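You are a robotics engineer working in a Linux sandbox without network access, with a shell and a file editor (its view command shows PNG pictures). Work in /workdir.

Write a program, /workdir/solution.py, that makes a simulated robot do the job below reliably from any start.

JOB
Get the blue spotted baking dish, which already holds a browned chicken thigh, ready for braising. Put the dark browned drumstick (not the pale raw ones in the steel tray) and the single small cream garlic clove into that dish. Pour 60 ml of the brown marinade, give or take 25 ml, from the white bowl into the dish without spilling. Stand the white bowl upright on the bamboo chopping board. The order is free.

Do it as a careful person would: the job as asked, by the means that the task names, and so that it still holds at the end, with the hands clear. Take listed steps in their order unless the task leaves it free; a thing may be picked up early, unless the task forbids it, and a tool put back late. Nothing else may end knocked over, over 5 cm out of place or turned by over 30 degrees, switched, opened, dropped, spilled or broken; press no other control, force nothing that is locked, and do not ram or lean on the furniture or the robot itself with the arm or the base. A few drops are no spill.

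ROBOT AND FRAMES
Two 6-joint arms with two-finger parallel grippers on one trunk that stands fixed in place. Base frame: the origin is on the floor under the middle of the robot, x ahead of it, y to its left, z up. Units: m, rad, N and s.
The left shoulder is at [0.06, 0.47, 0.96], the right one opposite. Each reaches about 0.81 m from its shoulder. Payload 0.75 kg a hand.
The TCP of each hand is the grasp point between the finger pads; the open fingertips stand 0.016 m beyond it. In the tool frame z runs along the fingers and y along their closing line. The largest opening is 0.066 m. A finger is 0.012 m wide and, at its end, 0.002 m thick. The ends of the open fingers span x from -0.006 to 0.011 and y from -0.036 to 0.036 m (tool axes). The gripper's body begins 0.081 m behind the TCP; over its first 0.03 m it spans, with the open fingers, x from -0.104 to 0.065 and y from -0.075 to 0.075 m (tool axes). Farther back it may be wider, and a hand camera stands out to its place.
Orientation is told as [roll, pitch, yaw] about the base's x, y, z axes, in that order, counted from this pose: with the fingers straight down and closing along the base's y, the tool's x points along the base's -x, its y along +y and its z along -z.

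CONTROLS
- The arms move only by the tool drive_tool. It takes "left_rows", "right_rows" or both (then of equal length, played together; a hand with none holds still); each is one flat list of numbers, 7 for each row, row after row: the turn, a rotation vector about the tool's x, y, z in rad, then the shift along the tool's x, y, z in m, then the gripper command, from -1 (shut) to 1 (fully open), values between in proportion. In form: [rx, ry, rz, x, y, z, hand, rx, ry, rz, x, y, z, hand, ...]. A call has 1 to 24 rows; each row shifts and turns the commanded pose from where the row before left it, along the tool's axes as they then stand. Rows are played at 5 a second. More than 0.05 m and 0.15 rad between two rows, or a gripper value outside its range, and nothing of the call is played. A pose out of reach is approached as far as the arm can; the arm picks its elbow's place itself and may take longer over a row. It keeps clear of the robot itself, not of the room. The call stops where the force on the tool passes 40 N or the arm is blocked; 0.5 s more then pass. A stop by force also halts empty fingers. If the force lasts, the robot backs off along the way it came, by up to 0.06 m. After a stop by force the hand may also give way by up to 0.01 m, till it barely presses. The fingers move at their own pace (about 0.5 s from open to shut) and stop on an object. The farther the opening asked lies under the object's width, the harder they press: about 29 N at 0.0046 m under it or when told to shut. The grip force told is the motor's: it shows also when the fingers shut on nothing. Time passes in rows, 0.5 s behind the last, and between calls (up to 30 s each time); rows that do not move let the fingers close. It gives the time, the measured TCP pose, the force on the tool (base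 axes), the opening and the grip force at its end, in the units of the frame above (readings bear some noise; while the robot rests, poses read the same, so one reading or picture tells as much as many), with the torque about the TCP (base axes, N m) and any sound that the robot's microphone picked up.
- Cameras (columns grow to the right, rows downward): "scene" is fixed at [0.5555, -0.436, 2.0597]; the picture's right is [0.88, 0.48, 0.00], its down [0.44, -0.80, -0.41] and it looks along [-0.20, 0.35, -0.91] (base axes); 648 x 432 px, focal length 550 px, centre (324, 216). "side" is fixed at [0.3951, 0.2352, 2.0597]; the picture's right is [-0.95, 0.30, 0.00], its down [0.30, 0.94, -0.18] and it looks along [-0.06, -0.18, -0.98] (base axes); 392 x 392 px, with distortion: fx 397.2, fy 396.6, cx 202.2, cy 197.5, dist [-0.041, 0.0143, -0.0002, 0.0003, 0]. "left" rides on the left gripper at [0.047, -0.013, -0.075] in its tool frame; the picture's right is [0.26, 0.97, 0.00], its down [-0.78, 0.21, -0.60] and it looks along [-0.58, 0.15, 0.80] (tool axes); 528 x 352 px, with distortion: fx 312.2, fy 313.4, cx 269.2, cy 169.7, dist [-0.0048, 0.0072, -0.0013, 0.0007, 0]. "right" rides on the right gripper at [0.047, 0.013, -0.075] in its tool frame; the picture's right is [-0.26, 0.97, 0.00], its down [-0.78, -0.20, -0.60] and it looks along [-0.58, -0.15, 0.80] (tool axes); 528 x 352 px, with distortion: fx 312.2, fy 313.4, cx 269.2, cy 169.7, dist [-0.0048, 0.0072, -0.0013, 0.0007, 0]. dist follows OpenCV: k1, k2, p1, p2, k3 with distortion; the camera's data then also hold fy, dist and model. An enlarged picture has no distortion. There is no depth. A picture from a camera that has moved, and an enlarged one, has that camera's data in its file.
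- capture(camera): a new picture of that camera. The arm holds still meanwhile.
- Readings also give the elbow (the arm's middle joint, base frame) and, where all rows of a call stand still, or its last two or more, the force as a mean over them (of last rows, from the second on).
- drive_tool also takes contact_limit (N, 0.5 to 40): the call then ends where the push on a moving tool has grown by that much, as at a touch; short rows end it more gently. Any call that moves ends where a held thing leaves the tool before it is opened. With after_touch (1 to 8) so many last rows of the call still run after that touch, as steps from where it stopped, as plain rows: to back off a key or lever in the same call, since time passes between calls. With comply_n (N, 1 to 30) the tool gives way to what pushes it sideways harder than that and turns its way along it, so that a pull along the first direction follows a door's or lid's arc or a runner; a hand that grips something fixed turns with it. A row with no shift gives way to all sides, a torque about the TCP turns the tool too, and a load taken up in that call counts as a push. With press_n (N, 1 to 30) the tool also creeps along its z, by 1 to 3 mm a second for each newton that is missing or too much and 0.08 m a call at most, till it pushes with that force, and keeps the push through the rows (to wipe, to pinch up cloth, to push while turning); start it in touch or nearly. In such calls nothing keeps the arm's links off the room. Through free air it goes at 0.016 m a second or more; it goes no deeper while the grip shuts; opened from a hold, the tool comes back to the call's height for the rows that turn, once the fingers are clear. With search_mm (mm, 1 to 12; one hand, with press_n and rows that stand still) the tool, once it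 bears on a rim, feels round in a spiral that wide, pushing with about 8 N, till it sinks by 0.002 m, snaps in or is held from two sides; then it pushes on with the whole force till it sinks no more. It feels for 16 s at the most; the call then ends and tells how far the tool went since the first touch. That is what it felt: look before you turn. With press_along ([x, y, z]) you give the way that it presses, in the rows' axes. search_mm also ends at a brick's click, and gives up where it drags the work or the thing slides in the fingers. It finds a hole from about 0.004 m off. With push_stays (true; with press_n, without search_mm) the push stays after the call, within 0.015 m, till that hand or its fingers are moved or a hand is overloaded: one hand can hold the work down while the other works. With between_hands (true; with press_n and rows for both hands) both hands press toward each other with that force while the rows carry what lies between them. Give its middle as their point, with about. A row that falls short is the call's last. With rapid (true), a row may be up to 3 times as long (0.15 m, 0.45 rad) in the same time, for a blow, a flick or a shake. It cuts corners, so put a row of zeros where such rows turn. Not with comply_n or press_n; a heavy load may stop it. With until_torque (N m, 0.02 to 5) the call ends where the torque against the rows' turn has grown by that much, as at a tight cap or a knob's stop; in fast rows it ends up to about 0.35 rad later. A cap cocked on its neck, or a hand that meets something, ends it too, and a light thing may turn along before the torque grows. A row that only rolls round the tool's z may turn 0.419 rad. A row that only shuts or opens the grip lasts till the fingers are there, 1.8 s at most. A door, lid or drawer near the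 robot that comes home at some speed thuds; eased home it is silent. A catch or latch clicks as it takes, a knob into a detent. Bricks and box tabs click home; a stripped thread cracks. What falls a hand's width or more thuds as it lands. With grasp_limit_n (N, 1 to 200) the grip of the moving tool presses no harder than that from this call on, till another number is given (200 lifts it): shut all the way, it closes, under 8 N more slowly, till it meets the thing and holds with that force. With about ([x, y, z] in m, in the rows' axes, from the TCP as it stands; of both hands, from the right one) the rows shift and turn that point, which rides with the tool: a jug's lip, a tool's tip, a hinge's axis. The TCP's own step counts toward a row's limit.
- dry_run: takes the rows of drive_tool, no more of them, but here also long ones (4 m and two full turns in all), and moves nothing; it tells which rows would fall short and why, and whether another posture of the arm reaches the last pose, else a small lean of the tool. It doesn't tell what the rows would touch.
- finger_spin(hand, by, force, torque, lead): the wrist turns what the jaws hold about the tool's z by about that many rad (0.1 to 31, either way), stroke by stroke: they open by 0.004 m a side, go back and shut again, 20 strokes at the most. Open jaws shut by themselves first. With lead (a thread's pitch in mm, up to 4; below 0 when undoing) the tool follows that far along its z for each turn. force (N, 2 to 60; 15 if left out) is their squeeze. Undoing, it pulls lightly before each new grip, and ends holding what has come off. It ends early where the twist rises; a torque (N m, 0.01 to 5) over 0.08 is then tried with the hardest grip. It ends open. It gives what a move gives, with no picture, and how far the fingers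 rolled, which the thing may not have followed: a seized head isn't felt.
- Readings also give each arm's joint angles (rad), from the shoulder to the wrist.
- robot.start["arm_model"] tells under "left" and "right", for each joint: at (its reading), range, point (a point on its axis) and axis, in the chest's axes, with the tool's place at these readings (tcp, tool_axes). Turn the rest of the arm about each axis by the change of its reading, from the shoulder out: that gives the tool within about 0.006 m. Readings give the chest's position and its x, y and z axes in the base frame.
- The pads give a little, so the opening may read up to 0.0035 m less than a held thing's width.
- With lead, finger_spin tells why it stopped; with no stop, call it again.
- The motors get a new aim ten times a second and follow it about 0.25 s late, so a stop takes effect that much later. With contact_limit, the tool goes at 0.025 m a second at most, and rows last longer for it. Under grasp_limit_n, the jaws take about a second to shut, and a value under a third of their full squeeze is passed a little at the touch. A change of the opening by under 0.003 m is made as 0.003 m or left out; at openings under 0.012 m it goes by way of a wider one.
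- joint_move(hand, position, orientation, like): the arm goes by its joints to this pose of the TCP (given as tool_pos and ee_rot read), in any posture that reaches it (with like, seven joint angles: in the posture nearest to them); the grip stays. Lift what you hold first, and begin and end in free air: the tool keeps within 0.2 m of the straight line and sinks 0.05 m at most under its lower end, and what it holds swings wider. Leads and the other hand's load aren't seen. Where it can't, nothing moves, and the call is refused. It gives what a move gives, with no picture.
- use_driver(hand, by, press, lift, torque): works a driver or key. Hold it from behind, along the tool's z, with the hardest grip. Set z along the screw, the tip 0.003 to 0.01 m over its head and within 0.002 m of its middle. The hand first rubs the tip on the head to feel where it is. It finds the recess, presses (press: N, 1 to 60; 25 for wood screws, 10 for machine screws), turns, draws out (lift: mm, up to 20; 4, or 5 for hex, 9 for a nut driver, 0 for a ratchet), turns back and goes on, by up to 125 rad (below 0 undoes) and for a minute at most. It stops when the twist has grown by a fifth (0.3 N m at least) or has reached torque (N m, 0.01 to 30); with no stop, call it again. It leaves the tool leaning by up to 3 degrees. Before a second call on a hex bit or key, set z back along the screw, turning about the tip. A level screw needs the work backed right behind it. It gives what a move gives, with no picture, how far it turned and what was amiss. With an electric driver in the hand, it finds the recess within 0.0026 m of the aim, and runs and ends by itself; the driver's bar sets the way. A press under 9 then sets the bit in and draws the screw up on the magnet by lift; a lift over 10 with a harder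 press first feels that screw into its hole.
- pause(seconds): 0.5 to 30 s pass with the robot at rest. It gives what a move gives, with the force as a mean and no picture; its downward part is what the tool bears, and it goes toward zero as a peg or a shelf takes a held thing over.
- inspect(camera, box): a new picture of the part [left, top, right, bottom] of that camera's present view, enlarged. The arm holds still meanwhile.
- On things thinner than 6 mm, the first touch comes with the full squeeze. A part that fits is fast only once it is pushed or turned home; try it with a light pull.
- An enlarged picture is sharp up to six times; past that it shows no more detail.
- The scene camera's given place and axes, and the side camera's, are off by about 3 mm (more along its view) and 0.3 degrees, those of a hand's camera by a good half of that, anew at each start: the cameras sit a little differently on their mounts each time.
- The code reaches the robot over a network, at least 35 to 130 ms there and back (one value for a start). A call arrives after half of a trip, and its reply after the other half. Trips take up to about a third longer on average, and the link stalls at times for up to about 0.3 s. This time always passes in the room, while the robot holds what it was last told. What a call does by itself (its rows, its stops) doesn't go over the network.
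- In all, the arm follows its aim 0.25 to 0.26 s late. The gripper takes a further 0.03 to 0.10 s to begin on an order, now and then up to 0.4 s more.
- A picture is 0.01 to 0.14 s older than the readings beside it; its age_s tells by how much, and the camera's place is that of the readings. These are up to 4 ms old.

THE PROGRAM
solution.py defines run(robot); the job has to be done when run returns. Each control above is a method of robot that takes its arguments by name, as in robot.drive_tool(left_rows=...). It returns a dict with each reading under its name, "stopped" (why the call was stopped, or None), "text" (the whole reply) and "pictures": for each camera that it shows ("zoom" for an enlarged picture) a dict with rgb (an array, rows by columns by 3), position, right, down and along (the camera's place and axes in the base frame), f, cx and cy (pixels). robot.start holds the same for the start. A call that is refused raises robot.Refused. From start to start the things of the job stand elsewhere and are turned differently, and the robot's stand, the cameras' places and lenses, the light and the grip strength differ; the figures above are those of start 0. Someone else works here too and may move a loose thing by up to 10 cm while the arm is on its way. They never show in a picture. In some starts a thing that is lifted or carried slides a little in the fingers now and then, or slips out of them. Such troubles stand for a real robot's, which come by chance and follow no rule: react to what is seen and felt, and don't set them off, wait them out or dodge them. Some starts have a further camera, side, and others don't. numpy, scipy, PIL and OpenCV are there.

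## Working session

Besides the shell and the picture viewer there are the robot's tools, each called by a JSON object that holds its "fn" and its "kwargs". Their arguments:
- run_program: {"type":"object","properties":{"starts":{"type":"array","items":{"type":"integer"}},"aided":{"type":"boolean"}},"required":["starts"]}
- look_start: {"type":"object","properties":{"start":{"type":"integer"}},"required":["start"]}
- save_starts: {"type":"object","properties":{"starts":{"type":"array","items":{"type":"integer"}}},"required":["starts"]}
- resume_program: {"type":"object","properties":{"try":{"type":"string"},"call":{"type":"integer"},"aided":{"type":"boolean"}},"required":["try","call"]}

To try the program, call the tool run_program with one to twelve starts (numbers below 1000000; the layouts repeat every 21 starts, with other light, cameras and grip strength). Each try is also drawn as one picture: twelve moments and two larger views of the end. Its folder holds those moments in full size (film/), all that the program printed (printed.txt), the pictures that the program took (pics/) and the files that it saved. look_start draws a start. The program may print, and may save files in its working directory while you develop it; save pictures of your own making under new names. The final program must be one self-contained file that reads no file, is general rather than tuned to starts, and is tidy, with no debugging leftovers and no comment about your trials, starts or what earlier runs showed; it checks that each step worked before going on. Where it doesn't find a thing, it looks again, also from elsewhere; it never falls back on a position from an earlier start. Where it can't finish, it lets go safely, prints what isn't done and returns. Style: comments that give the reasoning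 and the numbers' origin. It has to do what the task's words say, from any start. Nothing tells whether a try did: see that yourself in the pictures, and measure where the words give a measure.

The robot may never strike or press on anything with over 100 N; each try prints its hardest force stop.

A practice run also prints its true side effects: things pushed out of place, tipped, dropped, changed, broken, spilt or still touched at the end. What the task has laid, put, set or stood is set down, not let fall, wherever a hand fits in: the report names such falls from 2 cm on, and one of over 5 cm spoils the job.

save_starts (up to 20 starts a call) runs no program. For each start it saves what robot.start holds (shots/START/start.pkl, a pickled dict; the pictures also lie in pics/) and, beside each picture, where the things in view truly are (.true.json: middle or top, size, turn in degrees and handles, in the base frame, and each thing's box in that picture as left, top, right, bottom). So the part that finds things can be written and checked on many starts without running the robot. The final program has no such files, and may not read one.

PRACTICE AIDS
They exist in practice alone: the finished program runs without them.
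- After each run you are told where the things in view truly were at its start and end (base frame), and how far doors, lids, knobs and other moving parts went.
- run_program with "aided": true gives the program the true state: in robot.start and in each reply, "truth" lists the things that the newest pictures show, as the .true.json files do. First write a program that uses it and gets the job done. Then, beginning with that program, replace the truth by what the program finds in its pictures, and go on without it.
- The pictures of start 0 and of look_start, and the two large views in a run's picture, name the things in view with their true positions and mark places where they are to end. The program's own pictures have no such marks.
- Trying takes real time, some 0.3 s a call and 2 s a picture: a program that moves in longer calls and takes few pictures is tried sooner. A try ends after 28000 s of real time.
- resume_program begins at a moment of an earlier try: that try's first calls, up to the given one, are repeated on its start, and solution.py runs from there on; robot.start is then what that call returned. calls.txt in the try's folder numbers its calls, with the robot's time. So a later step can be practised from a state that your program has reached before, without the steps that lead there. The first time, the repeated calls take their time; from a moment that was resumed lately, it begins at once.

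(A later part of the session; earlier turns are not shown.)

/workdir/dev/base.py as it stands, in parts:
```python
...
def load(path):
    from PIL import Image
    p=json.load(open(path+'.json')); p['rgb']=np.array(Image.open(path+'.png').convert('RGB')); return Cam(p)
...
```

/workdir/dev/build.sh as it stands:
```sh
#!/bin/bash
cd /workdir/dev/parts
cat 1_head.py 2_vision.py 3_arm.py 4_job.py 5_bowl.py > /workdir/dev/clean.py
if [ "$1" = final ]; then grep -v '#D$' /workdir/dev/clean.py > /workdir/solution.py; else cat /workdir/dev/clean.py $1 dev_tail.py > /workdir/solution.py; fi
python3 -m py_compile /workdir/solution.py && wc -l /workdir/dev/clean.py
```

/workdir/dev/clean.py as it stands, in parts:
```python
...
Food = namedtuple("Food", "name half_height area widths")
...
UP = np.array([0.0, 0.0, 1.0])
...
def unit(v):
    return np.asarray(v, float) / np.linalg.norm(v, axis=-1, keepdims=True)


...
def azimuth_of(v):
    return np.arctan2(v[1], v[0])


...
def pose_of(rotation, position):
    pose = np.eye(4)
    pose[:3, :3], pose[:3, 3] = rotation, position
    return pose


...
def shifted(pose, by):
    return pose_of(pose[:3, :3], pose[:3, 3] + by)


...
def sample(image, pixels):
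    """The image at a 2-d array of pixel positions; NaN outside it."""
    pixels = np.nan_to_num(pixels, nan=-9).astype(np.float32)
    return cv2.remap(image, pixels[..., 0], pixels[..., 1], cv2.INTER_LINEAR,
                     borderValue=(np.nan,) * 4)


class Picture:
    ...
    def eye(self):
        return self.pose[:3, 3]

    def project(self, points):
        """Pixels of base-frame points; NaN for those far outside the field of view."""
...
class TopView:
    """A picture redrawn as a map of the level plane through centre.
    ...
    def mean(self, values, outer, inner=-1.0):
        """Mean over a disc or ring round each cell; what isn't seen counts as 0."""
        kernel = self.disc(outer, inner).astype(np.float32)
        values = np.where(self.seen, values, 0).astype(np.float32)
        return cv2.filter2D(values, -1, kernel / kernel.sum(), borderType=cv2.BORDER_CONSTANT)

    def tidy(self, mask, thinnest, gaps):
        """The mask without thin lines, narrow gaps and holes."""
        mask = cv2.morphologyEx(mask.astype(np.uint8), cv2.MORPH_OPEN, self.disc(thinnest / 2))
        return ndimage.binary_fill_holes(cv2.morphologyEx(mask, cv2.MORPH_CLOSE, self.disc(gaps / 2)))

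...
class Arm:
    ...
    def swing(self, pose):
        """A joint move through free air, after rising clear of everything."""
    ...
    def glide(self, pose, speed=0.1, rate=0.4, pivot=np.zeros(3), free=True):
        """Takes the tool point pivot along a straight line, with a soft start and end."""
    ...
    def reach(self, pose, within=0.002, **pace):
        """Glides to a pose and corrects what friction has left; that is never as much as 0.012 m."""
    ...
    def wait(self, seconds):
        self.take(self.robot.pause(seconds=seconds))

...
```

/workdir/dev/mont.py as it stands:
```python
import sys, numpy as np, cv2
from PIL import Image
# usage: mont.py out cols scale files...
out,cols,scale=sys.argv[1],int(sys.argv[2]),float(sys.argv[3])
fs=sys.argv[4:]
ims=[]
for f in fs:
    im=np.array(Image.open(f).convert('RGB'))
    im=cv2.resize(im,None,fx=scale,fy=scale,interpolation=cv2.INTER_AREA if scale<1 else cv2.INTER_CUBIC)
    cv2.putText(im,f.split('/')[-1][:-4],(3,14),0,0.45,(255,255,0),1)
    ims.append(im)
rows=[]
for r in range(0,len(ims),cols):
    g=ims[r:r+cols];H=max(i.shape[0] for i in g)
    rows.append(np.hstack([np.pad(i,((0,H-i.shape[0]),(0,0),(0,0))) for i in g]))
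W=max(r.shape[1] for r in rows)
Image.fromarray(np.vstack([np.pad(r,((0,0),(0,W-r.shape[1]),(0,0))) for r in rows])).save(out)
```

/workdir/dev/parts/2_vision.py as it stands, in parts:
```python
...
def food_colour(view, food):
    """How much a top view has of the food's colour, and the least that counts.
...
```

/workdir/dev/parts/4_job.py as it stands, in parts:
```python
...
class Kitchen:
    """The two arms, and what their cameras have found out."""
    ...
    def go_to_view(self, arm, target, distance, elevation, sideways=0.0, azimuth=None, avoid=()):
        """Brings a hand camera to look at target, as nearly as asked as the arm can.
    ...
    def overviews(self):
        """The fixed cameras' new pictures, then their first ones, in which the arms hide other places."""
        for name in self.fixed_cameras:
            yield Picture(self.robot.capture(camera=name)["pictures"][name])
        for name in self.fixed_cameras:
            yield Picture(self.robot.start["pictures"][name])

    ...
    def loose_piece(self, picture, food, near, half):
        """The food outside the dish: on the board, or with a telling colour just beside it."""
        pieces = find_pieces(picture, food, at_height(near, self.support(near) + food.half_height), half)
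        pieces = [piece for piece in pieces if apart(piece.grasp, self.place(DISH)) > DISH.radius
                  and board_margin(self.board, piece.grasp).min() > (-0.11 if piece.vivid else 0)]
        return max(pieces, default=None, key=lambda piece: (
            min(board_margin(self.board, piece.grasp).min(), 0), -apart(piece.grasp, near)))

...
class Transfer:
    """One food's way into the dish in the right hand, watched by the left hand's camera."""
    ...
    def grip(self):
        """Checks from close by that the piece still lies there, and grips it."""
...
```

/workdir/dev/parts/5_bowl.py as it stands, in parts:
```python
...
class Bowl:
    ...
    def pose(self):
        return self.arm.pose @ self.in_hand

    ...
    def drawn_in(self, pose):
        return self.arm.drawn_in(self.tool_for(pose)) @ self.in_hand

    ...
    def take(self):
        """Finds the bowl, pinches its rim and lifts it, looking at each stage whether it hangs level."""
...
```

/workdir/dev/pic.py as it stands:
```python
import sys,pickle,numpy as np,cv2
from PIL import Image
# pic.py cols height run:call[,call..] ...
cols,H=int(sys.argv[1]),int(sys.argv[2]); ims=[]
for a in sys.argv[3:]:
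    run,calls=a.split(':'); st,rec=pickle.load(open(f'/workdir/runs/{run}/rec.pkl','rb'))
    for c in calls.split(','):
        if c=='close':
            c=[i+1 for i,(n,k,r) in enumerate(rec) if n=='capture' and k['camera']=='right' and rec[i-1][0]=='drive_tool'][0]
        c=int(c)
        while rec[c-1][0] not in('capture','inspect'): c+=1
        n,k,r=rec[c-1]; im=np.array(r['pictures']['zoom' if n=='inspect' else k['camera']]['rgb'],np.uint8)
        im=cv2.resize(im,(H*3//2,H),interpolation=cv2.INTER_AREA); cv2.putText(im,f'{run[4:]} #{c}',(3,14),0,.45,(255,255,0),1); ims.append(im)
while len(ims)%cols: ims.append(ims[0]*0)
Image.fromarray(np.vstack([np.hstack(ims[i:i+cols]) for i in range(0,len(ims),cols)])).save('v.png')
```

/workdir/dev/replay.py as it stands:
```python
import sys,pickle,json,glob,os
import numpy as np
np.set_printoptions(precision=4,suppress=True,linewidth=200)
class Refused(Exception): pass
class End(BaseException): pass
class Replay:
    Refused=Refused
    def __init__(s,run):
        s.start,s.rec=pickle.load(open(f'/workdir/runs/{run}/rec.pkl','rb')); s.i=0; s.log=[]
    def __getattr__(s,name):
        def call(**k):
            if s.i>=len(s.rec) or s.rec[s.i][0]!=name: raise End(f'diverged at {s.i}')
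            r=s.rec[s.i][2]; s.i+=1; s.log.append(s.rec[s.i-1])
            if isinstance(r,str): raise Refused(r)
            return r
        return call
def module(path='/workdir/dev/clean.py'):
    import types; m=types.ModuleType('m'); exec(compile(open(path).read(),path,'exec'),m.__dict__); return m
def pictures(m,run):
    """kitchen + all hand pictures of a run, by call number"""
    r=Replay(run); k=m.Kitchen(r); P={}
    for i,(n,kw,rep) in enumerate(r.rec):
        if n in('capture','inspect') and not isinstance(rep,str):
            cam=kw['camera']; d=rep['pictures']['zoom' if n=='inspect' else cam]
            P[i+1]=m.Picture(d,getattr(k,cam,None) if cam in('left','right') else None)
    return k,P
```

{"fn": "run_program", "kwargs": {"starts": [109,100,108,114,113,101]}}

```text
start 109: the program ran to its end; ended at 191 s after 164 calls; force stops 0; side effects: seared drumstick was dropped, not set down; browned chicken drumstick was let fall 5 cm into its place; picture: runs/021_start109/film.png
truly, at the start (base frame, m): browned chicken drumstick middle [0.58, -0.291, 0.94], turned -90.0 degrees; spotted baking dish middle [0.45, -0.1, 0.939], turned -105.0 degrees; garlic clove middle [0.42, -0.3, 0.924], turned -90.0 degrees; marinade bowl middle [0.492, 0.265, 0.934], turned 73.0 degrees; chopping board top [0.51, -0.13, 0.918], turned -90.0 degrees; browned chicken thigh middle [0.434, -0.061, 0.946], turned -90.0 degrees; bamboo chopping board middle [0.515, -0.132, 0.914], turned -92.0 degrees; oven temperature dial middle [0.293, 0.452, 0.806], turned to 0.0 degrees (shut 0.0, open 260.0); hob four zone key middle [0.629, 0.49, 0.906], slid to -0.0 (shut 0.0, open 0.002); hob three zone key middle [0.629, 0.53, 0.906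], slid to -0.0 (shut 0.0, open 0.002); hob two zone key middle [0.629, 0.57, 0.906], slid to -0.0 (shut 0.0, open 0.002); rice cup middle [0.4, -0.56, 0.926], turned -90.0 degrees; hob one zone key middle [0.629, 0.61, 0.906], slid to -0.0 (shut 0.0, open 0.002)
truly, at the end (base frame, m): browned chicken drumstick middle [0.504, -0.164, 0.954], turned -178.0 degrees; spotted baking dish middle [0.45, -0.1, 0.939], turned -105.0 degrees; garlic clove middle [0.428, -0.174, 0.931], turned -91.0 degrees; marinade bowl middle [0.612, 0.024, 0.952], turned 115.0 degrees; chopping board top [0.51, -0.13, 0.918], turned -90.0 degrees; rice cup middle [0.4, -0.56, 0.926], turned -90.0 degrees; oven temperature dial middle [0.293, 0.452, 0.806], turned to 0.0 degrees (shut 0.0, open 260.0); kitchen scale middle [0.47, -0.74, 0.909], turned -90.0 degrees; hob four zone key middle [0.629, 0.49, 0.906], slid to -0.0 (shut 0.0, open 0.002); kitchen scale tare button middle [0.384, -0.795, 0.919], slid to -0.0 (shut 0.0, open 0.002); hob three zone key middle [0.629, 0.53, 0.906], slid to -0.0 (shut 0.0, open 0.002); hob two zone key middle [0.629, 0.57, 0.906], slid to -0.0 (shut 0.0, open 0.002); hob one zone key middle [0.629, 0.61, 0.906], slid to -0.0 (shut 0.0, open 0.002)
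truly, parts that move: oven temperature dial turns from 0 (shut) to 260 (open) degrees: 0 at the start, 0 to 0 on the way, 0 at the end; hob four zone key slides from 0 (shut) to 2 (open) mm: -0 at the start, -0 to -0 on the way, -0 at the end; hob three zone key slides from 0 (shut) to 2 (open) mm: -0 at the start, -0 to -0 on the way, -0 at the end; hob two zone key slides from 0 (shut) to 2 (open) mm: -0 at the start, -0 to -0 on the way, -0 at the end; hob one zone key slides from 0 (shut) to 2 (open) mm: -0 at the start, -0 to -0 on the way, -0 at the end; top drawer slides from 0 (shut) to 475 (open) mm: 0 at the start, 0 to 0 on the way, 0 at the end; hob plus key slides from 0 (shut) to 2 (open) mm: -0 at the start, -0 to -0 on the way, -0 at the end; kitchen scale tare button slides from 0 (shut) to 2 (open) mm: -0 at the start, -0 to -0 on the way, -0 at the end

start 100: the program ran to its end; ended at 304 s after 298 calls; force stops 0; side effects: none; picture: runs/021_start100/film.png
truly, at the start (base frame, m): browned chicken drumstick middle [0.58, -0.241, 0.94], turned -90.0 degrees; spotted baking dish middle [0.45, -0.05, 0.939], turned -105.0 degrees; garlic clove middle [0.42, -0.25, 0.924], turned -90.0 degrees; marinade bowl middle [0.445, 0.303, 0.934], turned -14.0 degrees; chopping board top [0.51, -0.08, 0.918], turned -90.0 degrees; browned chicken thigh middle [0.434, -0.01, 0.946], turned -90.0 degrees; bamboo chopping board middle [0.515, -0.081, 0.914], turned -92.0 degrees; oven temperature dial middle [0.293, 0.502, 0.806], turned to 0.0 degrees (shut 0.0, open 260.0); rice cup middle [0.4, -0.51, 0.926], turned -90.0 degrees; hob four zone key middle [0.629, 0.54, 0.906], slid to -0.0 (shut 0.0, open 0.002); hob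 three zone key middle [0.629, 0.58, 0.906], slid to -0.0 (shut 0.0, open 0.002); hob two zone key middle [0.629, 0.62, 0.906], slid to -0.0 (shut 0.0, open 0.002)
truly, at the end (base frame, m): browned chicken drumstick middle [0.514, -0.397, 0.917], turned -12.0 degrees; spotted baking dish middle [0.45, -0.05, 0.939], turned -105.0 degrees; garlic clove middle [0.471, -0.096, 0.931], turned -89.0 degrees; marinade bowl middle [0.615, 0.07, 0.952], turned 38.0 degrees; chopping board top [0.51, -0.08, 0.918], turned -90.0 degrees; rice cup middle [0.4, -0.51, 0.926], turned -90.0 degrees; oven temperature dial middle [0.293, 0.502, 0.806], turned to 0.0 degrees (shut 0.0, open 260.0); kitchen scale middle [0.47, -0.69, 0.909], turned -90.0 degrees; kitchen scale tare button middle [0.384, -0.745, 0.919], slid to -0.0 (shut 0.0, open 0.002); hob four zone key middle [0.629, 0.54, 0.906], slid to -0.0 (shut 0.0, open 0.002); hob three zone key middle [0.629, 0.58, 0.906], slid to -0.0 (shut 0.0, open 0.002); hob two zone key middle [0.629, 0.62, 0.906], slid to -0.0 (shut 0.0, open 0.002)
truly, parts that move: oven temperature dial turns from 0 (shut) to 260 (open) degrees: 0 at the start, 0 to 0 on the way, 0 at the end; hob four zone key slides from 0 (shut) to 2 (open) mm: -0 at the start, -0 to -0 on the way, -0 at the end; hob three zone key slides from 0 (shut) to 2 (open) mm: -0 at the start, -0 to -0 on the way, -0 at the end; hob two zone key slides from 0 (shut) to 2 (open) mm: -0 at the start, -0 to -0 on the way, -0 at the end; top drawer slides from 0 (shut) to 475 (open) mm: 0 at the start, 0 to 0 on the way, 0 at the end; hob one zone key slides from 0 (shut) to 2 (open) mm: -0 at the start, -0 to -0 on the way, -0 at the end; hob plus key slides from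 0 (shut) to 2 (open) mm: -0 at the start, -0 to -0 on the way, -0 at the end; second drawer slides from 0 (shut) to 475 (open) mm: 0 at the start, 0 to 0 on the way, 0 at the end

start 108: the program ran to its end; ended at 203 s after 178 calls; force stops 0; side effects: none; picture: runs/021_start108/film.png
truly, at the start (base frame, m): browned chicken drumstick middle [0.58, -0.241, 0.94], turned -90.0 degrees; spotted baking dish middle [0.45, -0.05, 0.939], turned -105.0 degrees; garlic clove middle [0.42, -0.25, 0.924], turned -90.0 degrees; marinade bowl middle [0.5, 0.363, 0.934], turned -77.0 degrees; chopping board top [0.51, -0.08, 0.918], turned -90.0 degrees; kitchen scale tare button middle [0.384, -0.745, 0.919], slid to -0.0 (shut 0.0, open 0.002); mug middle [0.42, -0.88, 0.947], turned -60.0 degrees; kitchen scale middle [0.47, -0.69, 0.909], turned -90.0 degrees; rice cup middle [0.4, -0.51, 0.926], turned -90.0 degrees; oven temperature dial middle [0.293, 0.502, 0.806], turned to 0.0 degrees (shut 0.0, open 260.0); hob four zone key middle [0.629, 0.54, 0.906], slid to -0.0 (shut 0.0, open 0.002); hob three zone key middle [0.629, 0.58, 0.906], slid to -0.0 (shut 0.0, open 0.002); mug middle [0.43, -1.01, 0.947], turned -150.0 degrees; hob two zone key middle [0.629, 0.62, 0.906], slid to -0.0 (shut 0.0, open 0.002)
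truly, at the end (base frame, m): browned chicken drumstick middle [0.46, -0.095, 0.947], turned -91.0 degrees; spotted baking dish middle [0.45, -0.05, 0.939], turned -105.0 degrees; garlic clove middle [0.391, -0.09, 0.931], turned -91.0 degrees; marinade bowl middle [0.616, 0.07, 0.952], turned -30.0 degrees; chopping board top [0.51, -0.08, 0.918], turned -90.0 degrees; rice cup middle [0.4, -0.51, 0.926], turned -90.0 degrees; oven temperature dial middle [0.293, 0.502, 0.806], turned to 0.0 degrees (shut 0.0, open 260.0); kitchen scale middle [0.47, -0.69, 0.909], turned -90.0 degrees; kitchen scale tare button middle [0.384, -0.745, 0.919], slid to -0.0 (shut 0.0, open 0.002); hob four zone key middle [0.629, 0.54, 0.906], slid to -0.0 (shut 0.0, open 0.002); hob three zone key middle [0.629, 0.58, 0.906], slid to -0.0 (shut 0.0, open 0.002); hob two zone key middle [0.629, 0.62, 0.906], slid to -0.0 (shut 0.0, open 0.002)
truly, parts that move: kitchen scale tare button slides from 0 (shut) to 2 (open) mm: -0 at the start, -0 to -0 on the way, -0 at the end; oven temperature dial turns from 0 (shut) to 260 (open) degrees: 0 at the start, 0 to 0 on the way, 0 at the end; hob four zone key slides from 0 (shut) to 2 (open) mm: -0 at the start, -0 to -0 on the way, -0 at the end; hob three zone key slides from 0 (shut) to 2 (open) mm: -0 at the start, -0 to -0 on the way, -0 at the end; hob two zone key slides from 0 (shut) to 2 (open) mm: -0 at the start, -0 to -0 on the way, -0 at the end; top drawer slides from 0 (shut) to 475 (open) mm: 0 at the start, 0 to 0 on the way, 0 at the end; hob one zone key slides from 0 (shut) to 2 (open) mm: -0 at the start, -0 to -0 on the way, -0 at the end; hob plus key slides from 0 (shut) to 2 (open) mm: -0 at the start, -0 to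 -0 on the way, -0 at the end

start 114: the program ran to its end; ended at 191 s after 170 calls; force stops 0; side effects: none; picture: runs/021_start114/film.png
truly, at the start (base frame, m): browned chicken drumstick middle [0.53, -0.191, 0.94], turned -90.0 degrees; spotted baking dish middle [0.4, 0.0, 0.939], turned -105.0 degrees; garlic clove middle [0.37, -0.2, 0.924], turned -90.0 degrees; marinade bowl middle [0.458, 0.39, 0.934], turned 88.0 degrees; chopping board top [0.46, -0.03, 0.918], turned -90.0 degrees; browned chicken thigh middle [0.384, 0.039, 0.946], turned -90.0 degrees; bamboo chopping board middle [0.465, -0.032, 0.914], turned -92.0 degrees; rice cup middle [0.35, -0.46, 0.926], turned -90.0 degrees
truly, at the end (base frame, m): browned chicken drumstick middle [0.41, -0.05, 0.947], turned -91.0 degrees; spotted baking dish middle [0.4, 0.0, 0.939], turned -105.0 degrees; garlic clove middle [0.341, -0.042, 0.931], turned -86.0 degrees; marinade bowl middle [0.567, 0.122, 0.952], turned 83.0 degrees; chopping board top [0.46, -0.03, 0.918], turned -90.0 degrees; rice cup middle [0.35, -0.46, 0.926], turned -90.0 degrees; kitchen scale middle [0.42, -0.64, 0.909], turned -90.0 degrees; kitchen scale tare button middle [0.334, -0.695, 0.919], slid to -0.0 (shut 0.0, open 0.002); oven temperature dial middle [0.243, 0.552, 0.806], turned to 0.0 degrees (shut 0.0, open 260.0); hob four zone key middle [0.579, 0.59, 0.906], slid to -0.0 (shut 0.0, open 0.002); lime middle [0.637, -0.533, 0.93], turned -92.0 degrees; mug middle [0.37, -0.83, 0.947], turned -60.0 degrees; marinated chicken thigh middle [0.609, 0.319, 0.919]; lime middle [0.659, -0.495, 0.929], turned -92.0 degrees; red onion middle [0.654, -0.58, 0.934], turned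 -92.0 degrees
truly, parts that move: oven temperature dial turns from 0 (shut) to 260 (open) degrees: 0 at the start, 0 to 0 on the way, 0 at the end; hob four zone key slides from 0 (shut) to 2 (open) mm: -0 at the start, -0 to -0 on the way, -0 at the end; hob three zone key slides from 0 (shut) to 2 (open) mm: -0 at the start, -0 to -0 on the way, -0 at the end; top drawer slides from 0 (shut) to 475 (open) mm: 0 at the start, 0 to 0 on the way, 0 at the end; kitchen scale tare button slides from 0 (shut) to 2 (open) mm: -0 at the start, -0 to -0 on the way, -0 at the end; hob two zone key slides from 0 (shut) to 2 (open) mm: -0 at the start, -0 to -0 on the way, -0 at the end; hob one zone key slides from 0 (shut) to 2 (open) mm: -0 at the start, -0 to -0 on the way, -0 at the end; hob plus key slides from 0 (shut) to 2 (open) mm: -0 at the start, -0 to -0 on the way, -0 at the end

start 113: the program ran to its end; ended at 184 s after 168 calls; force stops 0; side effects: none; picture: runs/021_start113/film.png
truly, at the start (base frame, m): browned chicken drumstick middle [0.53, -0.291, 0.94], turned -90.0 degrees; spotted baking dish middle [0.4, -0.1, 0.939], turned -105.0 degrees; garlic clove middle [0.37, -0.3, 0.924], turned -90.0 degrees; marinade bowl middle [0.373, 0.33, 0.934], turned -51.0 degrees; chopping board top [0.46, -0.13, 0.918], turned -90.0 degrees; browned chicken thigh middle [0.384, -0.061, 0.946], turned -90.0 degrees; bamboo chopping board middle [0.465, -0.132, 0.914], turned -92.0 degrees; oven temperature dial middle [0.243, 0.452, 0.806], turned to 0.0 degrees (shut 0.0, open 260.0); hob four zone key middle [0.579, 0.49, 0.906], slid to -0.0 (shut 0.0, open 0.002); hob three zone key middle [0.579, 0.53, 0.906], slid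 to -0.0 (shut 0.0, open 0.002); hob two zone key middle [0.579, 0.57, 0.906], slid to -0.0 (shut 0.0, open 0.002); hob one zone key middle [0.579, 0.61, 0.906], slid to -0.0 (shut 0.0, open 0.002); rice cup middle [0.35, -0.56, 0.926], turned -90.0 degrees; hob plus key middle [0.579, 0.67, 0.906], slid to -0.0 (shut 0.0, open 0.002); hob minus key middle [0.579, 0.71, 0.906], slid to -0.0 (shut 0.0, open 0.002)
truly, at the end (base frame, m): browned chicken drumstick middle [0.418, -0.141, 0.947], turned -83.0 degrees; spotted baking dish middle [0.4, -0.1, 0.939], turned -105.0 degrees; garlic clove middle [0.342, -0.138, 0.931], turned -90.0 degrees; marinade bowl middle [0.57, 0.022, 0.952], turned -9.0 degrees; chopping board top [0.46, -0.13, 0.918], turned -90.0 degrees; rice cup middle [0.35, -0.56, 0.926], turned -90.0 degrees; hob four zone key middle [0.579, 0.49, 0.906], slid to -0.0 (shut 0.0, open 0.002); hob three zone key middle [0.579, 0.53, 0.906], slid to -0.0 (shut 0.0, open 0.002); kitchen scale middle [0.42, -0.74, 0.909], turned -90.0 degrees; hob two zone key middle [0.579, 0.57, 0.906], slid to -0.0 (shut 0.0, open 0.002); kitchen scale tare button middle [0.334, -0.795, 0.919], slid to -0.0 (shut 0.0, open 0.002); hob one zone key middle [0.579, 0.61, 0.906], slid to -0.0 (shut 0.0, open 0.002); hob plus key middle [0.579, 0.67, 0.906], slid to -0.0 (shut 0.0, open 0.002); lime middle [0.637, -0.633, 0.93], turned -92.0 degrees; lime middle [0.659, -0.595, 0.929], turned -92.0 degrees
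truly, parts that move: oven temperature dial turns from 0 (shut) to 260 (open) degrees: 0 at the start, 0 to 0 on the way, 0 at the end; hob four zone key slides from 0 (shut) to 2 (open) mm: -0 at the start, -0 to -0 on the way, -0 at the end; hob three zone key slides from 0 (shut) to 2 (open) mm: -0 at the start, -0 to -0 on the way, -0 at the end; hob two zone key slides from 0 (shut) to 2 (open) mm: -0 at the start, -0 to -0 on the way, -0 at the end; hob one zone key slides from 0 (shut) to 2 (open) mm: -0 at the start, -0 to -0 on the way, -0 at the end; hob plus key slides from 0 (shut) to 2 (open) mm: -0 at the start, -0 to -0 on the way, -0 at the end; hob minus key slides from 0 (shut) to 2 (open) mm: -0 at the start, -0 to -0 on the way, -0 at the end; top drawer slides from 0 (shut) to 475 (open) mm: 0 at the start, 0 to 0 on the way, 0 at the end

start 101: the program ran to its end; ended at 196 s after 170 calls; force stops 0; side effects: none; picture: runs/021_start101/film.png
truly, at the start (base frame, m): browned chicken drumstick middle [0.58, -0.241, 0.94], turned -90.0 degrees; spotted baking dish middle [0.45, -0.05, 0.939], turned -105.0 degrees; garlic clove middle [0.42, -0.25, 0.924], turned -90.0 degrees; marinade bowl middle [0.402, 0.325, 0.934], turned -8.0 degrees; chopping board top [0.51, -0.08, 0.918], turned -90.0 degrees; browned chicken thigh middle [0.434, -0.011, 0.946], turned -90.0 degrees; bamboo chopping board middle [0.515, -0.082, 0.914], turned -92.0 degrees; rice cup middle [0.4, -0.51, 0.926], turned -90.0 degrees
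truly, at the end (base frame, m): browned chicken drumstick middle [0.457, -0.094, 0.947], turned -92.0 degrees; spotted baking dish middle [0.45, -0.05, 0.939], turned -105.0 degrees; garlic clove middle [0.387, -0.087, 0.931], turned -88.0 degrees; marinade bowl middle [0.617, 0.069, 0.952], turned 32.0 degrees; chopping board top [0.51, -0.08, 0.918], turned -90.0 degrees; rice cup middle [0.4, -0.51, 0.926], turned -90.0 degrees; oven temperature dial middle [0.293, 0.502, 0.806], turned to 0.0 degrees (shut 0.0, open 260.0); kitchen scale middle [0.47, -0.69, 0.909], turned -90.0 degrees; kitchen scale tare button middle [0.384, -0.745, 0.919], slid to -0.0 (shut 0.0, open 0.002); hob three zone key middle [0.629, 0.58, 0.906], slid to -0.0 (shut 0.0, open 0.002); hob two zone key middle [0.629, 0.62, 0.906], slid to -0.0 (shut 0.0, open 0.002)
truly, parts that move: oven temperature dial turns from 0 (shut) to 260 (open) degrees: 0 at the start, 0 to 0 on the way, 0 at the end; hob three zone key slides from 0 (shut) to 2 (open) mm: -0 at the start, -0 to -0 on the way, -0 at the end; hob two zone key slides from 0 (shut) to 2 (open) mm: -0 at the start, -0 to -0 on the way, -0 at the end; top drawer slides from 0 (shut) to 475 (open) mm: 0 at the start, 0 to 0 on the way, 0 at the end; crockery cupboard door turns from 0 (shut) to 94 (open) degrees: 0 at the start, 0 to 0 on the way, 0 at the end; second drawer slides from 0 (shut) to 475 (open) mm: 0 at the start, 0 to 0 on the way, 0 at the end; hob one zone key slides from 0 (shut) to 2 (open) mm: -0 at the start, -0 to -0 on the way, -0 at the end; hob plus key slides from 0 (shut) to 2 (open) mm: -0 at the start, -0 to -0 on the way, -0 at the end
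```

```bash
cd /workdir/dev; python3 rep.py 021; grep -v "#" ../runs/021_start109/log.txt | head -12;  grep -v "#" ../runs/021_start100/log.txt | head -32; python3 - <<'E'
import pickle
for run in ('021_start109','021_start100'):
    st,rec=pickle.load(open(f'/workdir/runs/{run}/rec.pkl','rb'))
    for i in range(25,40):
        n,k,r=rec[i]; print(i+1,n,r.get('time'),r.get('right_tool_pos'),r.get('right_width'),r.get('right_finger_force'),r.get('stopped'))
E
```

```text
== 021_start100
   width 0.0451 | STOPPED 30 stopped in row 6 (right hand): the held thing left the tool; the commanded pose is now the measured one [-3.8, 2.5, -3.8] [-3.8, -1.2, -2.6] | the right arm was stopped: stopped in row 6 (right hand): the held thing left the tool; the commanded pose is now the measured one | close None | the drumstick is no longer where it was | close [0.0102 0.0096 0.    ] | width 0.0186 | the drumstick is not in the fingers | the drumstick is nowhere to be seen | the drumstick is nowhere to be seen | the drumstick is nowhere to be seen | the drumstick is nowhere to be seen | width 0.0116 | put w0.0116 | poured 55 of 114 | REFUSED joint_move it found no way there; nothing moved | Not done: the drumstick is not in the dish | calls 298 time 304.0 cpu 17 | droop -2..5, -12..1 qmin 0.75 | last in-pour 54
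== 021_start101
   close [ 0.017   0.0139 -0.    ] | width 0.0436 | put w0.0424 | width 0.0116 | put w0.0116 | poured 68 of 154 | Done, with 68 ml of marinade. | calls 170 time 196.2 cpu 9 | droop -2..4, -9..0 qmin 0.77 | last in-pour 54
== 021_start108
   width 0.0441 | put w0.0439 | width 0.0118 | put w0.0118 | REFUSED joint_move it found no way there; nothing moved | REFUSED joint_move it found no way there; nothing moved | REFUSED joint_move it found no way there; nothing moved | poured 62 of 123 | Done, with 62 ml of marinade. | calls 178 time 202.7 cpu 10 | droop -7..2, -13..-2 qmin 0.75 | last in-pour 57
== 021_start109
   width 0.0455 | STOPPED 32 stopped in row 4 (right hand): the held thing left the tool; the commanded pose is now the measured one [0.3, -1.8, 0.0] [-4.4, -3.4, -3.0] | the right arm was stopped: stopped in row 4 (right hand): the held thing left the tool; the commanded pose is now the measured one | width 0.0122 | put w0.0122 | poured 55 of 145 | Done, with 55 ml of marinade. | calls 164 time 190.7 cpu 8 | droop -6..1, -13..-1 qmin 0.77 | last in-pour 54
== 021_start113
   width 0.0421 | put w0.0421 | width 0.0118 | put w0.0118 | poured 57 of 144 | Done, with 57 ml of marinade. | calls 168 time 184.1 cpu 9 | droop -4..3, -14..-0 qmin 0.76 | last in-pour 53
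== 021_start114
   close [0.0079 0.0092 0.    ] | width 0.0452 | put w0.0406 | width 0.0117 | put w0.0116 | REFUSED joint_move it found no way there; nothing moved | REFUSED joint_move it found no way there; nothing moved | poured 70 of 120 | Done, with 70 ml of marinade. | calls 170 time 191.0 cpu 9 | droop -6..2, -11..-1 qmin 0.75 | last in-pour 62
board [ 0.0654 -0.0325 -0.0412] 1.53 [ 0.4567 -0.1086  0.9592]
drumstick [ 0.6102 -0.2897  0.94  ] [0.7018 0.7124 0.    ] take [ 0.26  0.82  0.91  0.2   1.12 -0.6 ] put [ 0.044 -0.024 -0.013] [ 0.64  0.68  1.1   0.06  1.01 -0.18]
close [0.0069 0.0057 0.    ]
at [-0.0008 -0.0006 -0.0008]
width 0.0455
dish moved [ 0.0003 -0.0001  0.    ] width 0.0437
   STOPPED 32 stopped in row 4 (right hand): the held thing left the tool; the commanded pose is now the measured one [0.3, -1.8, 0.0] [-4.4, -3.4, -3.0]
the right arm was stopped: stopped in row 4 (right hand): the held thing left the tool; the commanded pose is now the measured one
garlic clove [ 0.4242 -0.304   0.9245] [0.0026 1.     0.    ] take [ 0.43  0.41  1.53 -0.    1.2  -1.14] put [-0.02   -0.056  -0.0168] [ 0.68  0.66  1.1  -0.    1.37 -0.88]
close [-0.0006 -0.0015  0.    ]
at [0.     0.0004 0.0002]
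width 0.0122
board [ 0.0662 -0.0277 -0.0409] 1.55 [ 0.4464 -0.0516  0.9589]
drumstick [ 0.6066 -0.2301  0.94  ] [0.6934 0.7206 0.    ] take [ 0.34  0.79  0.99  0.26  0.94 -0.57] put [ 0.04   -0.028  -0.0146] [ 0.74  0.69  1.13  0.04  0.84 -0.09]
close [0.0065 0.0058 0.    ]
at [-0.0004  0.0007  0.0011]
width 0.0451
   STOPPED 30 stopped in row 6 (right hand): the held thing left the tool; the commanded pose is now the measured one [-3.8, 2.5, -3.8] [-3.8, -1.2, -2.6]
the right arm was stopped: stopped in row 6 (right hand): the held thing left the tool; the commanded pose is now the measured one
drumstick [ 0.5394 -0.3764  0.922 ] [-0.6399 -0.7684 -0.    ] take [ 0.11  0.57  1.36  0.23  1.02 -0.86] put [ 0.032 -0.04  -0.014] [ 0.74  0.77  0.94  0.01  1.15 -0.04]
close None
the drumstick is no longer where it was
drumstick [ 0.5383 -0.3757  0.922 ] [-0.5367 -0.8438 -0.    ] take [ 0.11  0.59  1.34  0.25  1.06 -1.  ] put [ 0.032  -0.04   -0.0137] [ 0.73  0.78  0.93  0.05  1.16 -0.19]
close [0.0102 0.0096 0.    ]
at [0.0001 0.001  0.0005]
width 0.0186
the drumstick is not in the fingers
the drumstick is nowhere to be seen
the drumstick is nowhere to be seen
the drumstick is nowhere to be seen
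the drumstick is nowhere to be seen
garlic clove [ 0.4148 -0.2492  0.9245] [0.0107 0.9999 0.    ] take [ 0.41  0.38  1.62  0.37  1.03 -1.33] put [ 0.024  -0.048  -0.0182] [ 0.65  0.77  0.97  0.3   1.2  -0.99]
close [ 0.0032 -0.0004  0.    ]
at [0.0008 0.0006 0.0023]
width 0.0116
dish moved [ 0.0027 -0.0006  0.    ] width 0.0116
put [ 0.4674 -0.0954  0.941 ] [-0.0001  0.0014  0.0016] 0.0116
pour plan (np.float64(0.6000000000000001), -2.3, 0) 0.15
poured 0.0 of 113.84399301420538
tilt 33.2 0.09725165107306566
tilt 34.7 1.8052754924981969
tilt 36.1 1.21711435662192
tilt 37.5 7.50820927360553
tilt 37.5 13.770623832398016
26 drive_tool 29.6 [0.6073, -0.2829, 0.9425] 0.0455 18.1 None
27 drive_tool 31.5 [0.5965, -0.2865, 0.9802] 0.0452 17.2 None
28 drive_tool 33.5 [0.5468, -0.2981, 1.0764] 0.0437 18.8 None
29 drive_tool 35.8 [0.4264, -0.1968, 1.0758] 0.0437 18.9 None
30 inspect None None None None None
31 drive_tool 38.1 [0.4251, -0.1961, 1.0444] 0.0413 19.9 None
32 drive_tool 39.8 [0.4262, -0.194, 1.0309] 0.0 16.5 stopped in row 4 (right hand): the held thing left the tool; the commanded pose is now the measured one
33 drive_tool 41.3 [0.4262, -0.1939, 1.0311] 0.012 0.2 None
34 drive_tool 43.3 [0.4112, -0.2079, 1.0914] 0.012 0.0 None
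35 drive_tool 44.9 [0.4115, -0.2081, 1.0951] 0.066 0.0 None
36 joint_move 47.4 [0.4216, -0.1067, 1.1974] 0.066 0.0 None
37 inspect None None None None None
38 joint_move 48.6 [0.4201, -0.1054, 1.197] 0.066 0.0 None
39 inspect None None None None None
40 capture None None None None None
26 drive_tool 26.4 [0.5943, -0.2459, 0.9821] 0.0659 0.0 None
27 drive_tool 28.6 [0.6098, -0.2271, 0.9421] 0.0659 0.1 None
28 drive_tool 29.9 [0.6111, -0.2255, 0.9417] 0.0451 21.8 None
29 drive_tool 31.7 [0.6107, -0.2261, 0.9784] 0.0451 22.8 None
30 drive_tool 33.8 [0.5734, -0.2391, 1.0635] 0.0 17.9 stopped in row 6 (right hand): the held thing left the tool; the commanded pose is now the measured one
31 drive_tool 35.2 [0.5742, -0.2392, 1.0635] 0.0119 0.0 None
32 drive_tool 36.9 [0.5485, -0.2597, 1.1245] 0.0119 0.1 None
33 drive_tool 38.5 [0.5472, -0.2601, 1.1284] 0.0659 0.1 None
34 joint_move 41.4 [0.4284, -0.047, 1.1988] 0.0659 0.0 None
35 inspect None None None None None
36 joint_move 46.0 [0.6163, -0.2303, 1.1153] 0.0659 0.1 None
37 capture None None None None None
38 capture None None None None None
39 joint_move 50.0 [0.5407, -0.3375, 1.1165] 0.0659 0.1 None
40 capture None None None None None
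```

View /workdir/runs/021_start100/film.png

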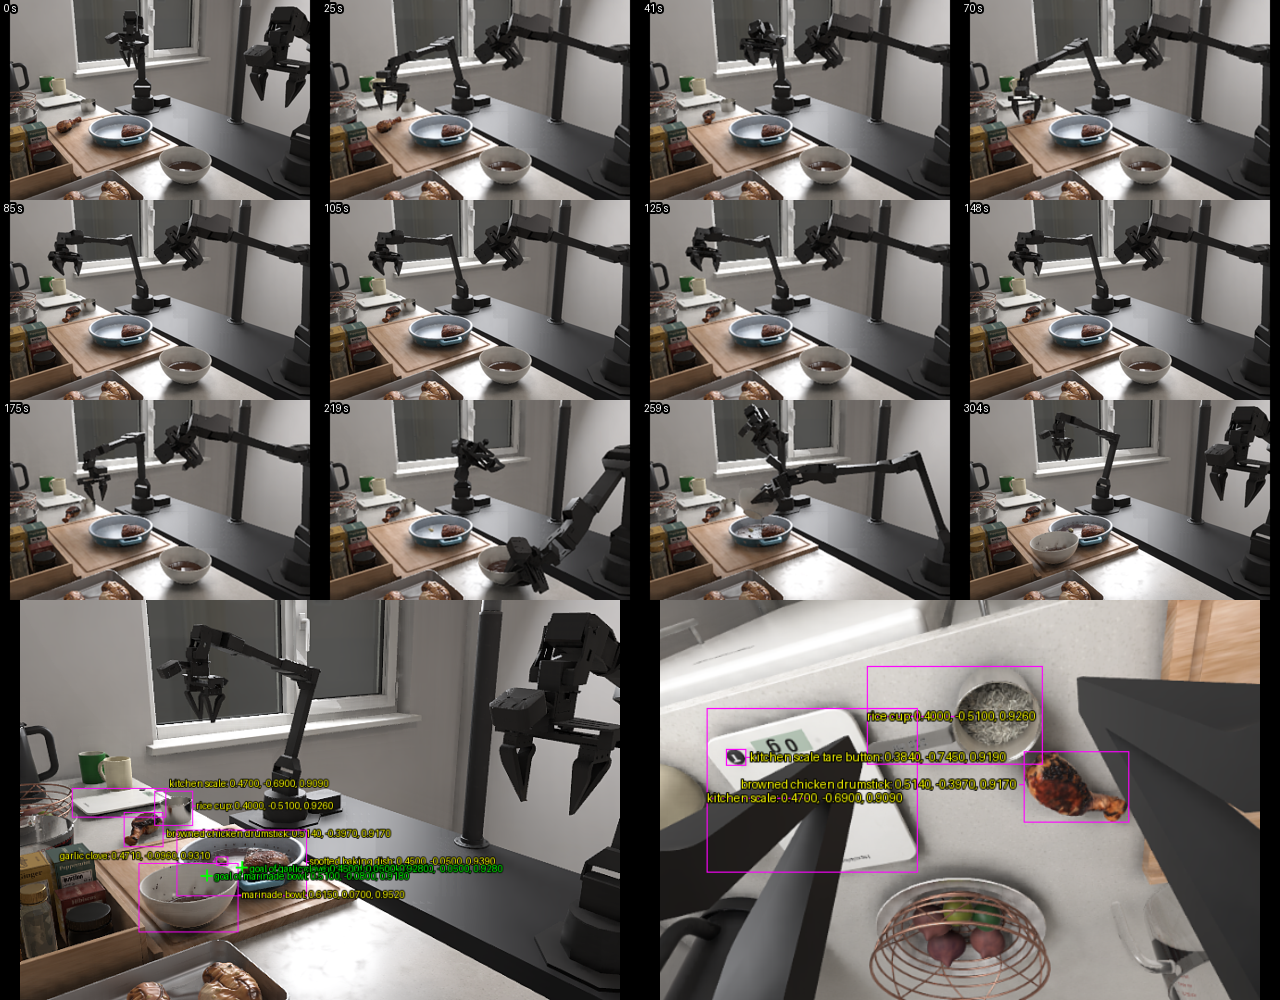

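```bash
cd /workdir/dev; grep " bowl \[" ../runs/021_start109/log.txt | awk '{print $NF}' | tr '\n' ' '; echo; grep " bowl \[" ../runs/021_start100/log.txt | awk '{print $NF}' | tr '\n' ' '; grep -A30 "row 6" ../runs/021_start100/log.txt | grep -n "sight\|drum" | head -12 | cut -c1-60; sed -n 36,62p ../runs/021_start100/calls.txt | tr '\n' ';'; python3 pic.py 3 300 021_start100:20,25,40,43,48,51 021_start109:30,37,39
```

```text
46 48 46 46 46 45 50 50 51 50 50 50 50 51 51 51 52 51 51 51 52 52 52 51 51 51 51 52 48 47 48 48 47 48 48 
43 41 42 42 42 43 41 41 41 41 40 40 40 41 40 40 40 40 40 40 40 39 41 42 40 43 42 41 41 40 41 40 40 40 3:   #35 sight right dish q1.00 raw [ 0.4447 -0.0477  0.9602
4:drumstick [ 0.5394 -0.3764  0.922 ] [-0.6399 -0.7684 -0.  
6:the drumstick is no longer where it was
7:   #46 sight right dish q1.00 raw [ 0.4446 -0.047   0.9599
8:drumstick [ 0.5383 -0.3757  0.922 ] [-0.5367 -0.8438 -0.  
12:the drumstick is not in the fingers
13:   #60 sight right dish q1.00 raw [ 0.444  -0.0466  0.96 
14:the drumstick is nowhere to be seen
15:   #88 sight right dish q1.00 raw [ 0.4433 -0.0481  0.959
16:the drumstick is nowhere to be seen
17:   #116 sight right dish q1.00 raw [ 0.4442 -0.0473  0.95
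18:the drumstick is nowhere to be seen
36 46.0 s joint_move;37 46.0 s capture;38 46.1 s capture;39 50.0 s joint_move;40 50.0 s capture;41 52.9 s joint_move;42 54.6 s drive_tool;43 54.7 s capture;44 56.4 s drive_tool;45 59.6 s joint_move;46 59.6 s inspect;47 61.4 s joint_move;48 61.4 s capture;49 64.3 s joint_move;50 66.1 s drive_tool;51 66.1 s capture;52 67.7 s drive_tool;53 69.8 s drive_tool;54 71.2 s drive_tool;55 72.8 s drive_tool;56 74.5 s drive_tool;57 76.5 s drive_tool;58 78.3 s drive_tool;59 81.5 s joint_move;60 81.5 s inspect;61 83.3 s joint_move;62 83.3 s capture;
```

View /workdir/dev/v.png

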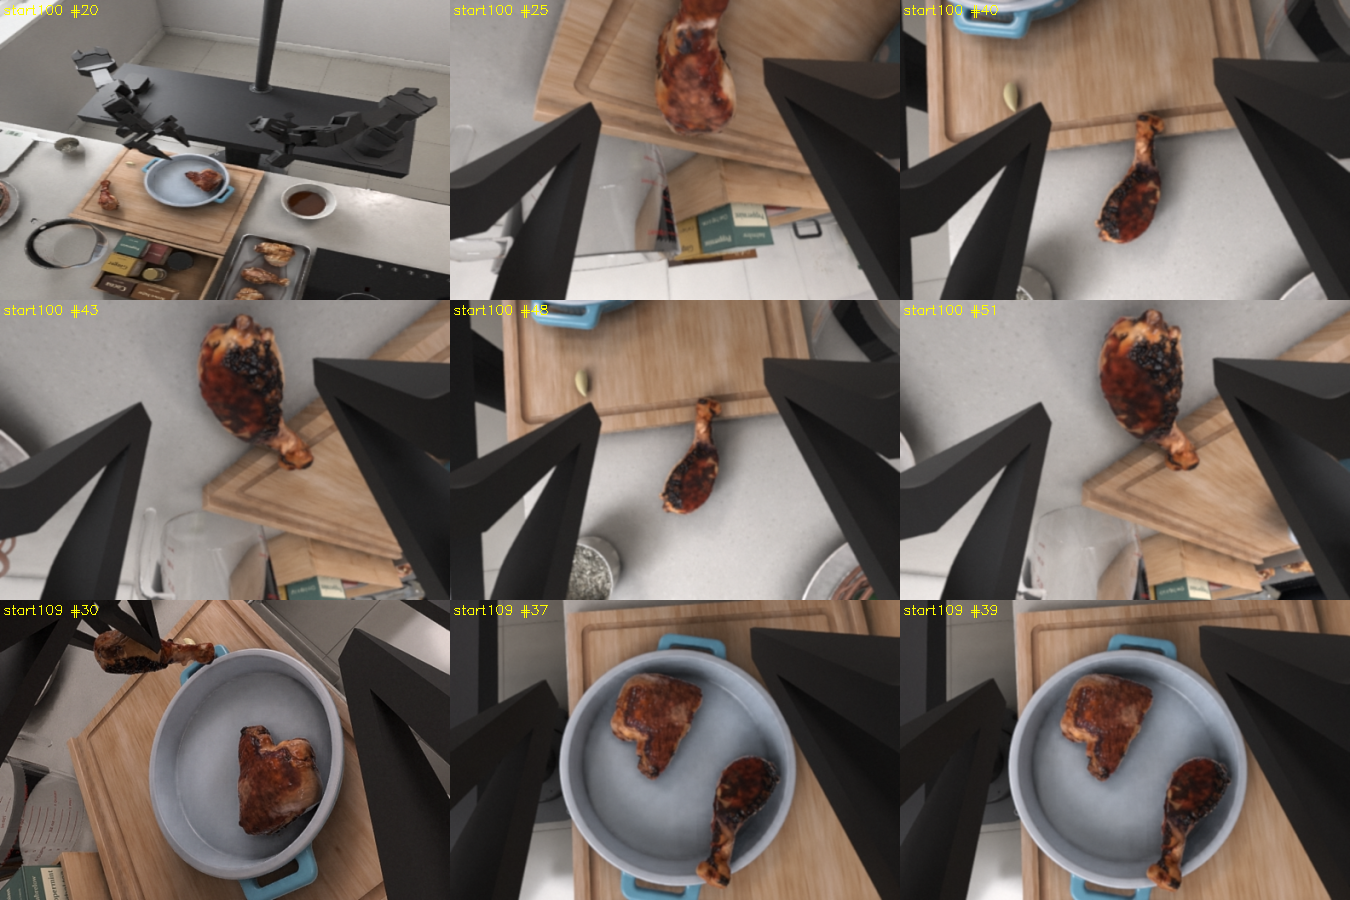

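```bash
cd /workdir/dev; sed -n 17,26p ../runs/021_start109/calls.txt | tr '\n' ';'; cat > t24.py <<'E'
from replay import *
import cv2
from PIL import Image
m=module()
ims=[]
for run,c,ctr in (('021_start109',20,(.59,-.30,.94)),('021_start100',40,(.54,-.37,.92)),('021_start100',43,(.54,-.37,.92)),('021_start109',37,(.50,-.16,.945))):
    k,P=pictures(m,run)
    while c not in P or P[c].arm is None: c+=1
    p=P[c]; v=m.TopView(p,np.array(ctr),.11,.0005)
    rgb=np.nan_to_num(m.sample(p.rgb,p.project(v.points))).clip(0,255).astype(np.uint8)
    ims.append(rgb)
    col,least=m.food_colour(v,m.DRUMSTICK); mask=v.tidy(col>least,.006,.011)
    o=rgb.copy(); o[mask&~m.ndimage.binary_erosion(mask)]=(0,255,0); ims[-1]=o
Image.fromarray(np.vstack([np.hstack(ims[:2]),np.hstack(ims[2:])])).save('v.png')
E
python3 t24.py; grep -h -o '"name": "browned chicken drumstick".\{0,300\}' ../shots/0/pics/*side*.true.json | head -2; python3 -c "
import json,glob
for f in glob.glob('/workdir/shots/0/**/*.true.json',recursive=True)[:1]:
    d=json.load(open(f)); d=d if isinstance(d,list) else list(d.values())[0]
    print([x for x in d if 'drum' in str(x) or 'garlic' in str(x)])"
```

```text
17 17.2 s inspect;18 17.4 s capture;19 18.8 s joint_move;20 18.9 s capture;21 22.2 s joint_move;22 23.8 s drive_tool;23 24.0 s capture;24 25.9 s drive_tool;25 28.2 s drive_tool;26 29.6 s drive_tool;"name": "browned chicken drumstick", "centre": [0.58, -0.191, 0.94], "size": [0.101, 0.123, 0.044], "yaw": -90.0, "tilt": 0, "foot_top_z": [0.918, 0.962], "box": [79, 131, 116, 171]}, {"name": "spotted baking dish", "centre": [0.45, 0.0, 0.939], "size": [0.284, 0.244, 0.041], "yaw": -105.0, "tilt": 0, "foot_top_z": [0.918, 0.959], "hTraceback (most recent call last):
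  File "<string>", line 5, in <module>
    print([x for x in d if 'drum' in str(x) or 'garlic' in str(x)])
                      ^
TypeError: 'float' object is not iterable
```

View /workdir/dev/v.png

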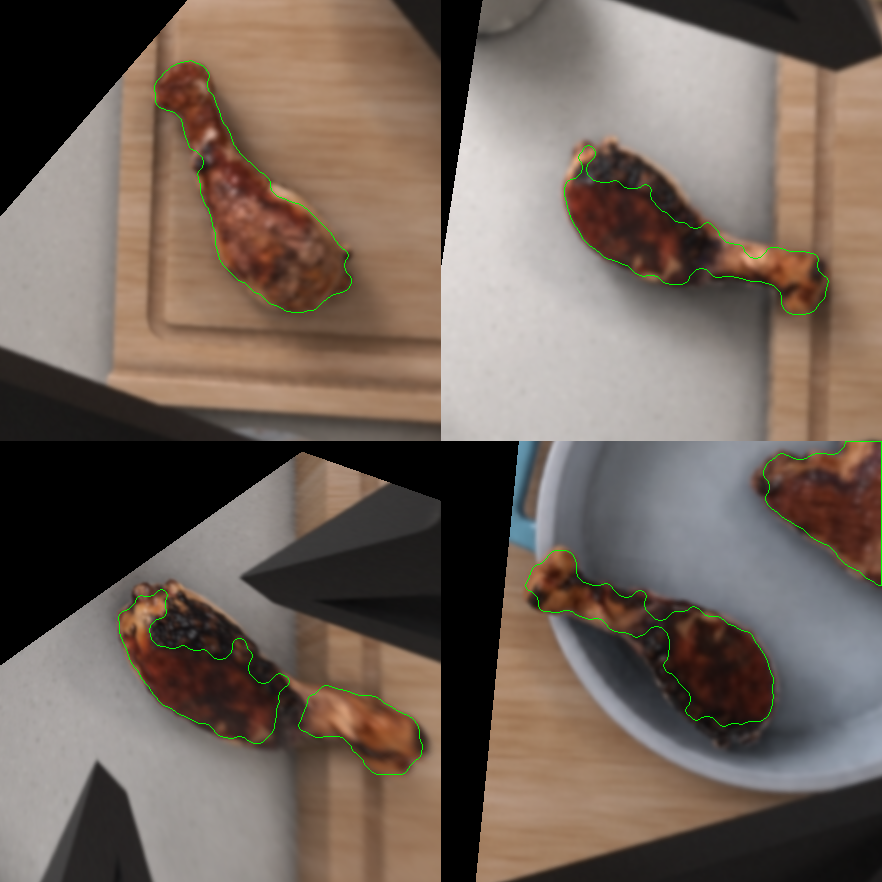

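```bash
cd /workdir/dev; cat > exp6.py <<'E'
RESUME=('021_start109',20)
def drumstick_grasp(points, axis, thickness):
    centre = np.average(points, 0, np.sqrt(thickness))
    axis = axis * np.sign((centre - points.mean(0)) @ axis)
    across = np.cross(UP, axis)
    along, aside = (points - centre) @ axis, (points - centre) @ across
    neck = along.min() + 0.034
    near = np.abs(along - neck) < 0.022
    slope, beside = np.polyfit(along[near] - neck, aside[near], 1)
    return centre + neck * axis + beside * across, unit(axis + slope * across)
DRUMSTICK = Food("drumstick", 0.018, 48e-4, (0.010, 0.060))
def find_food(self, food, last):
    hint=np.array([.6,-.29,.94]); 
    for picture in self.overviews():
        break
    self.go_to_view(self.right, hint, 0.26, 1.5)
    return self.loose_piece(self.right.picture(), food, hint, 0.19)
Kitchen.find_food=find_food
def _grip(self):
    arm=self.arm; k=self.kitchen
    print('lean',np.degrees(self.take[:3,2]@self.piece.axis), np.degrees(self.take[2,1]))
    up=self.take @ pose_of(np.eye(3), [0, 0, -.06])
    arm.swing(arm.drawn_in(shifted(up,.11*UP)))
    k.go_to_view(k.left,self.piece.grasp+.06*UP,.36,.75,azimuth=azimuth_of(self.piece.axis)+1.57,avoid=[self.take])
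    arm.grip(.05)
    arm.reach(up,within=.003); arm.reach(self.take,within=.003,speed=.03,free=False); arm.grip(0)
    s=arm.pose
    for dz in (0,.04,.08,.13,.13,.13):
        arm.glide(arm.drawn_in(shifted(s,dz*UP)),.05); k.left.picture(arm.pose[:3,3],.13); print(len(k.robot.log),dz,arm.width)
        if dz==.13: arm.wait(4)
    raise SystemExit
Transfer.grip=_grip
E
cp exp6.py parts/; ./build.sh exp6.py
```

```text
1580 /workdir/dev/clean.py
```

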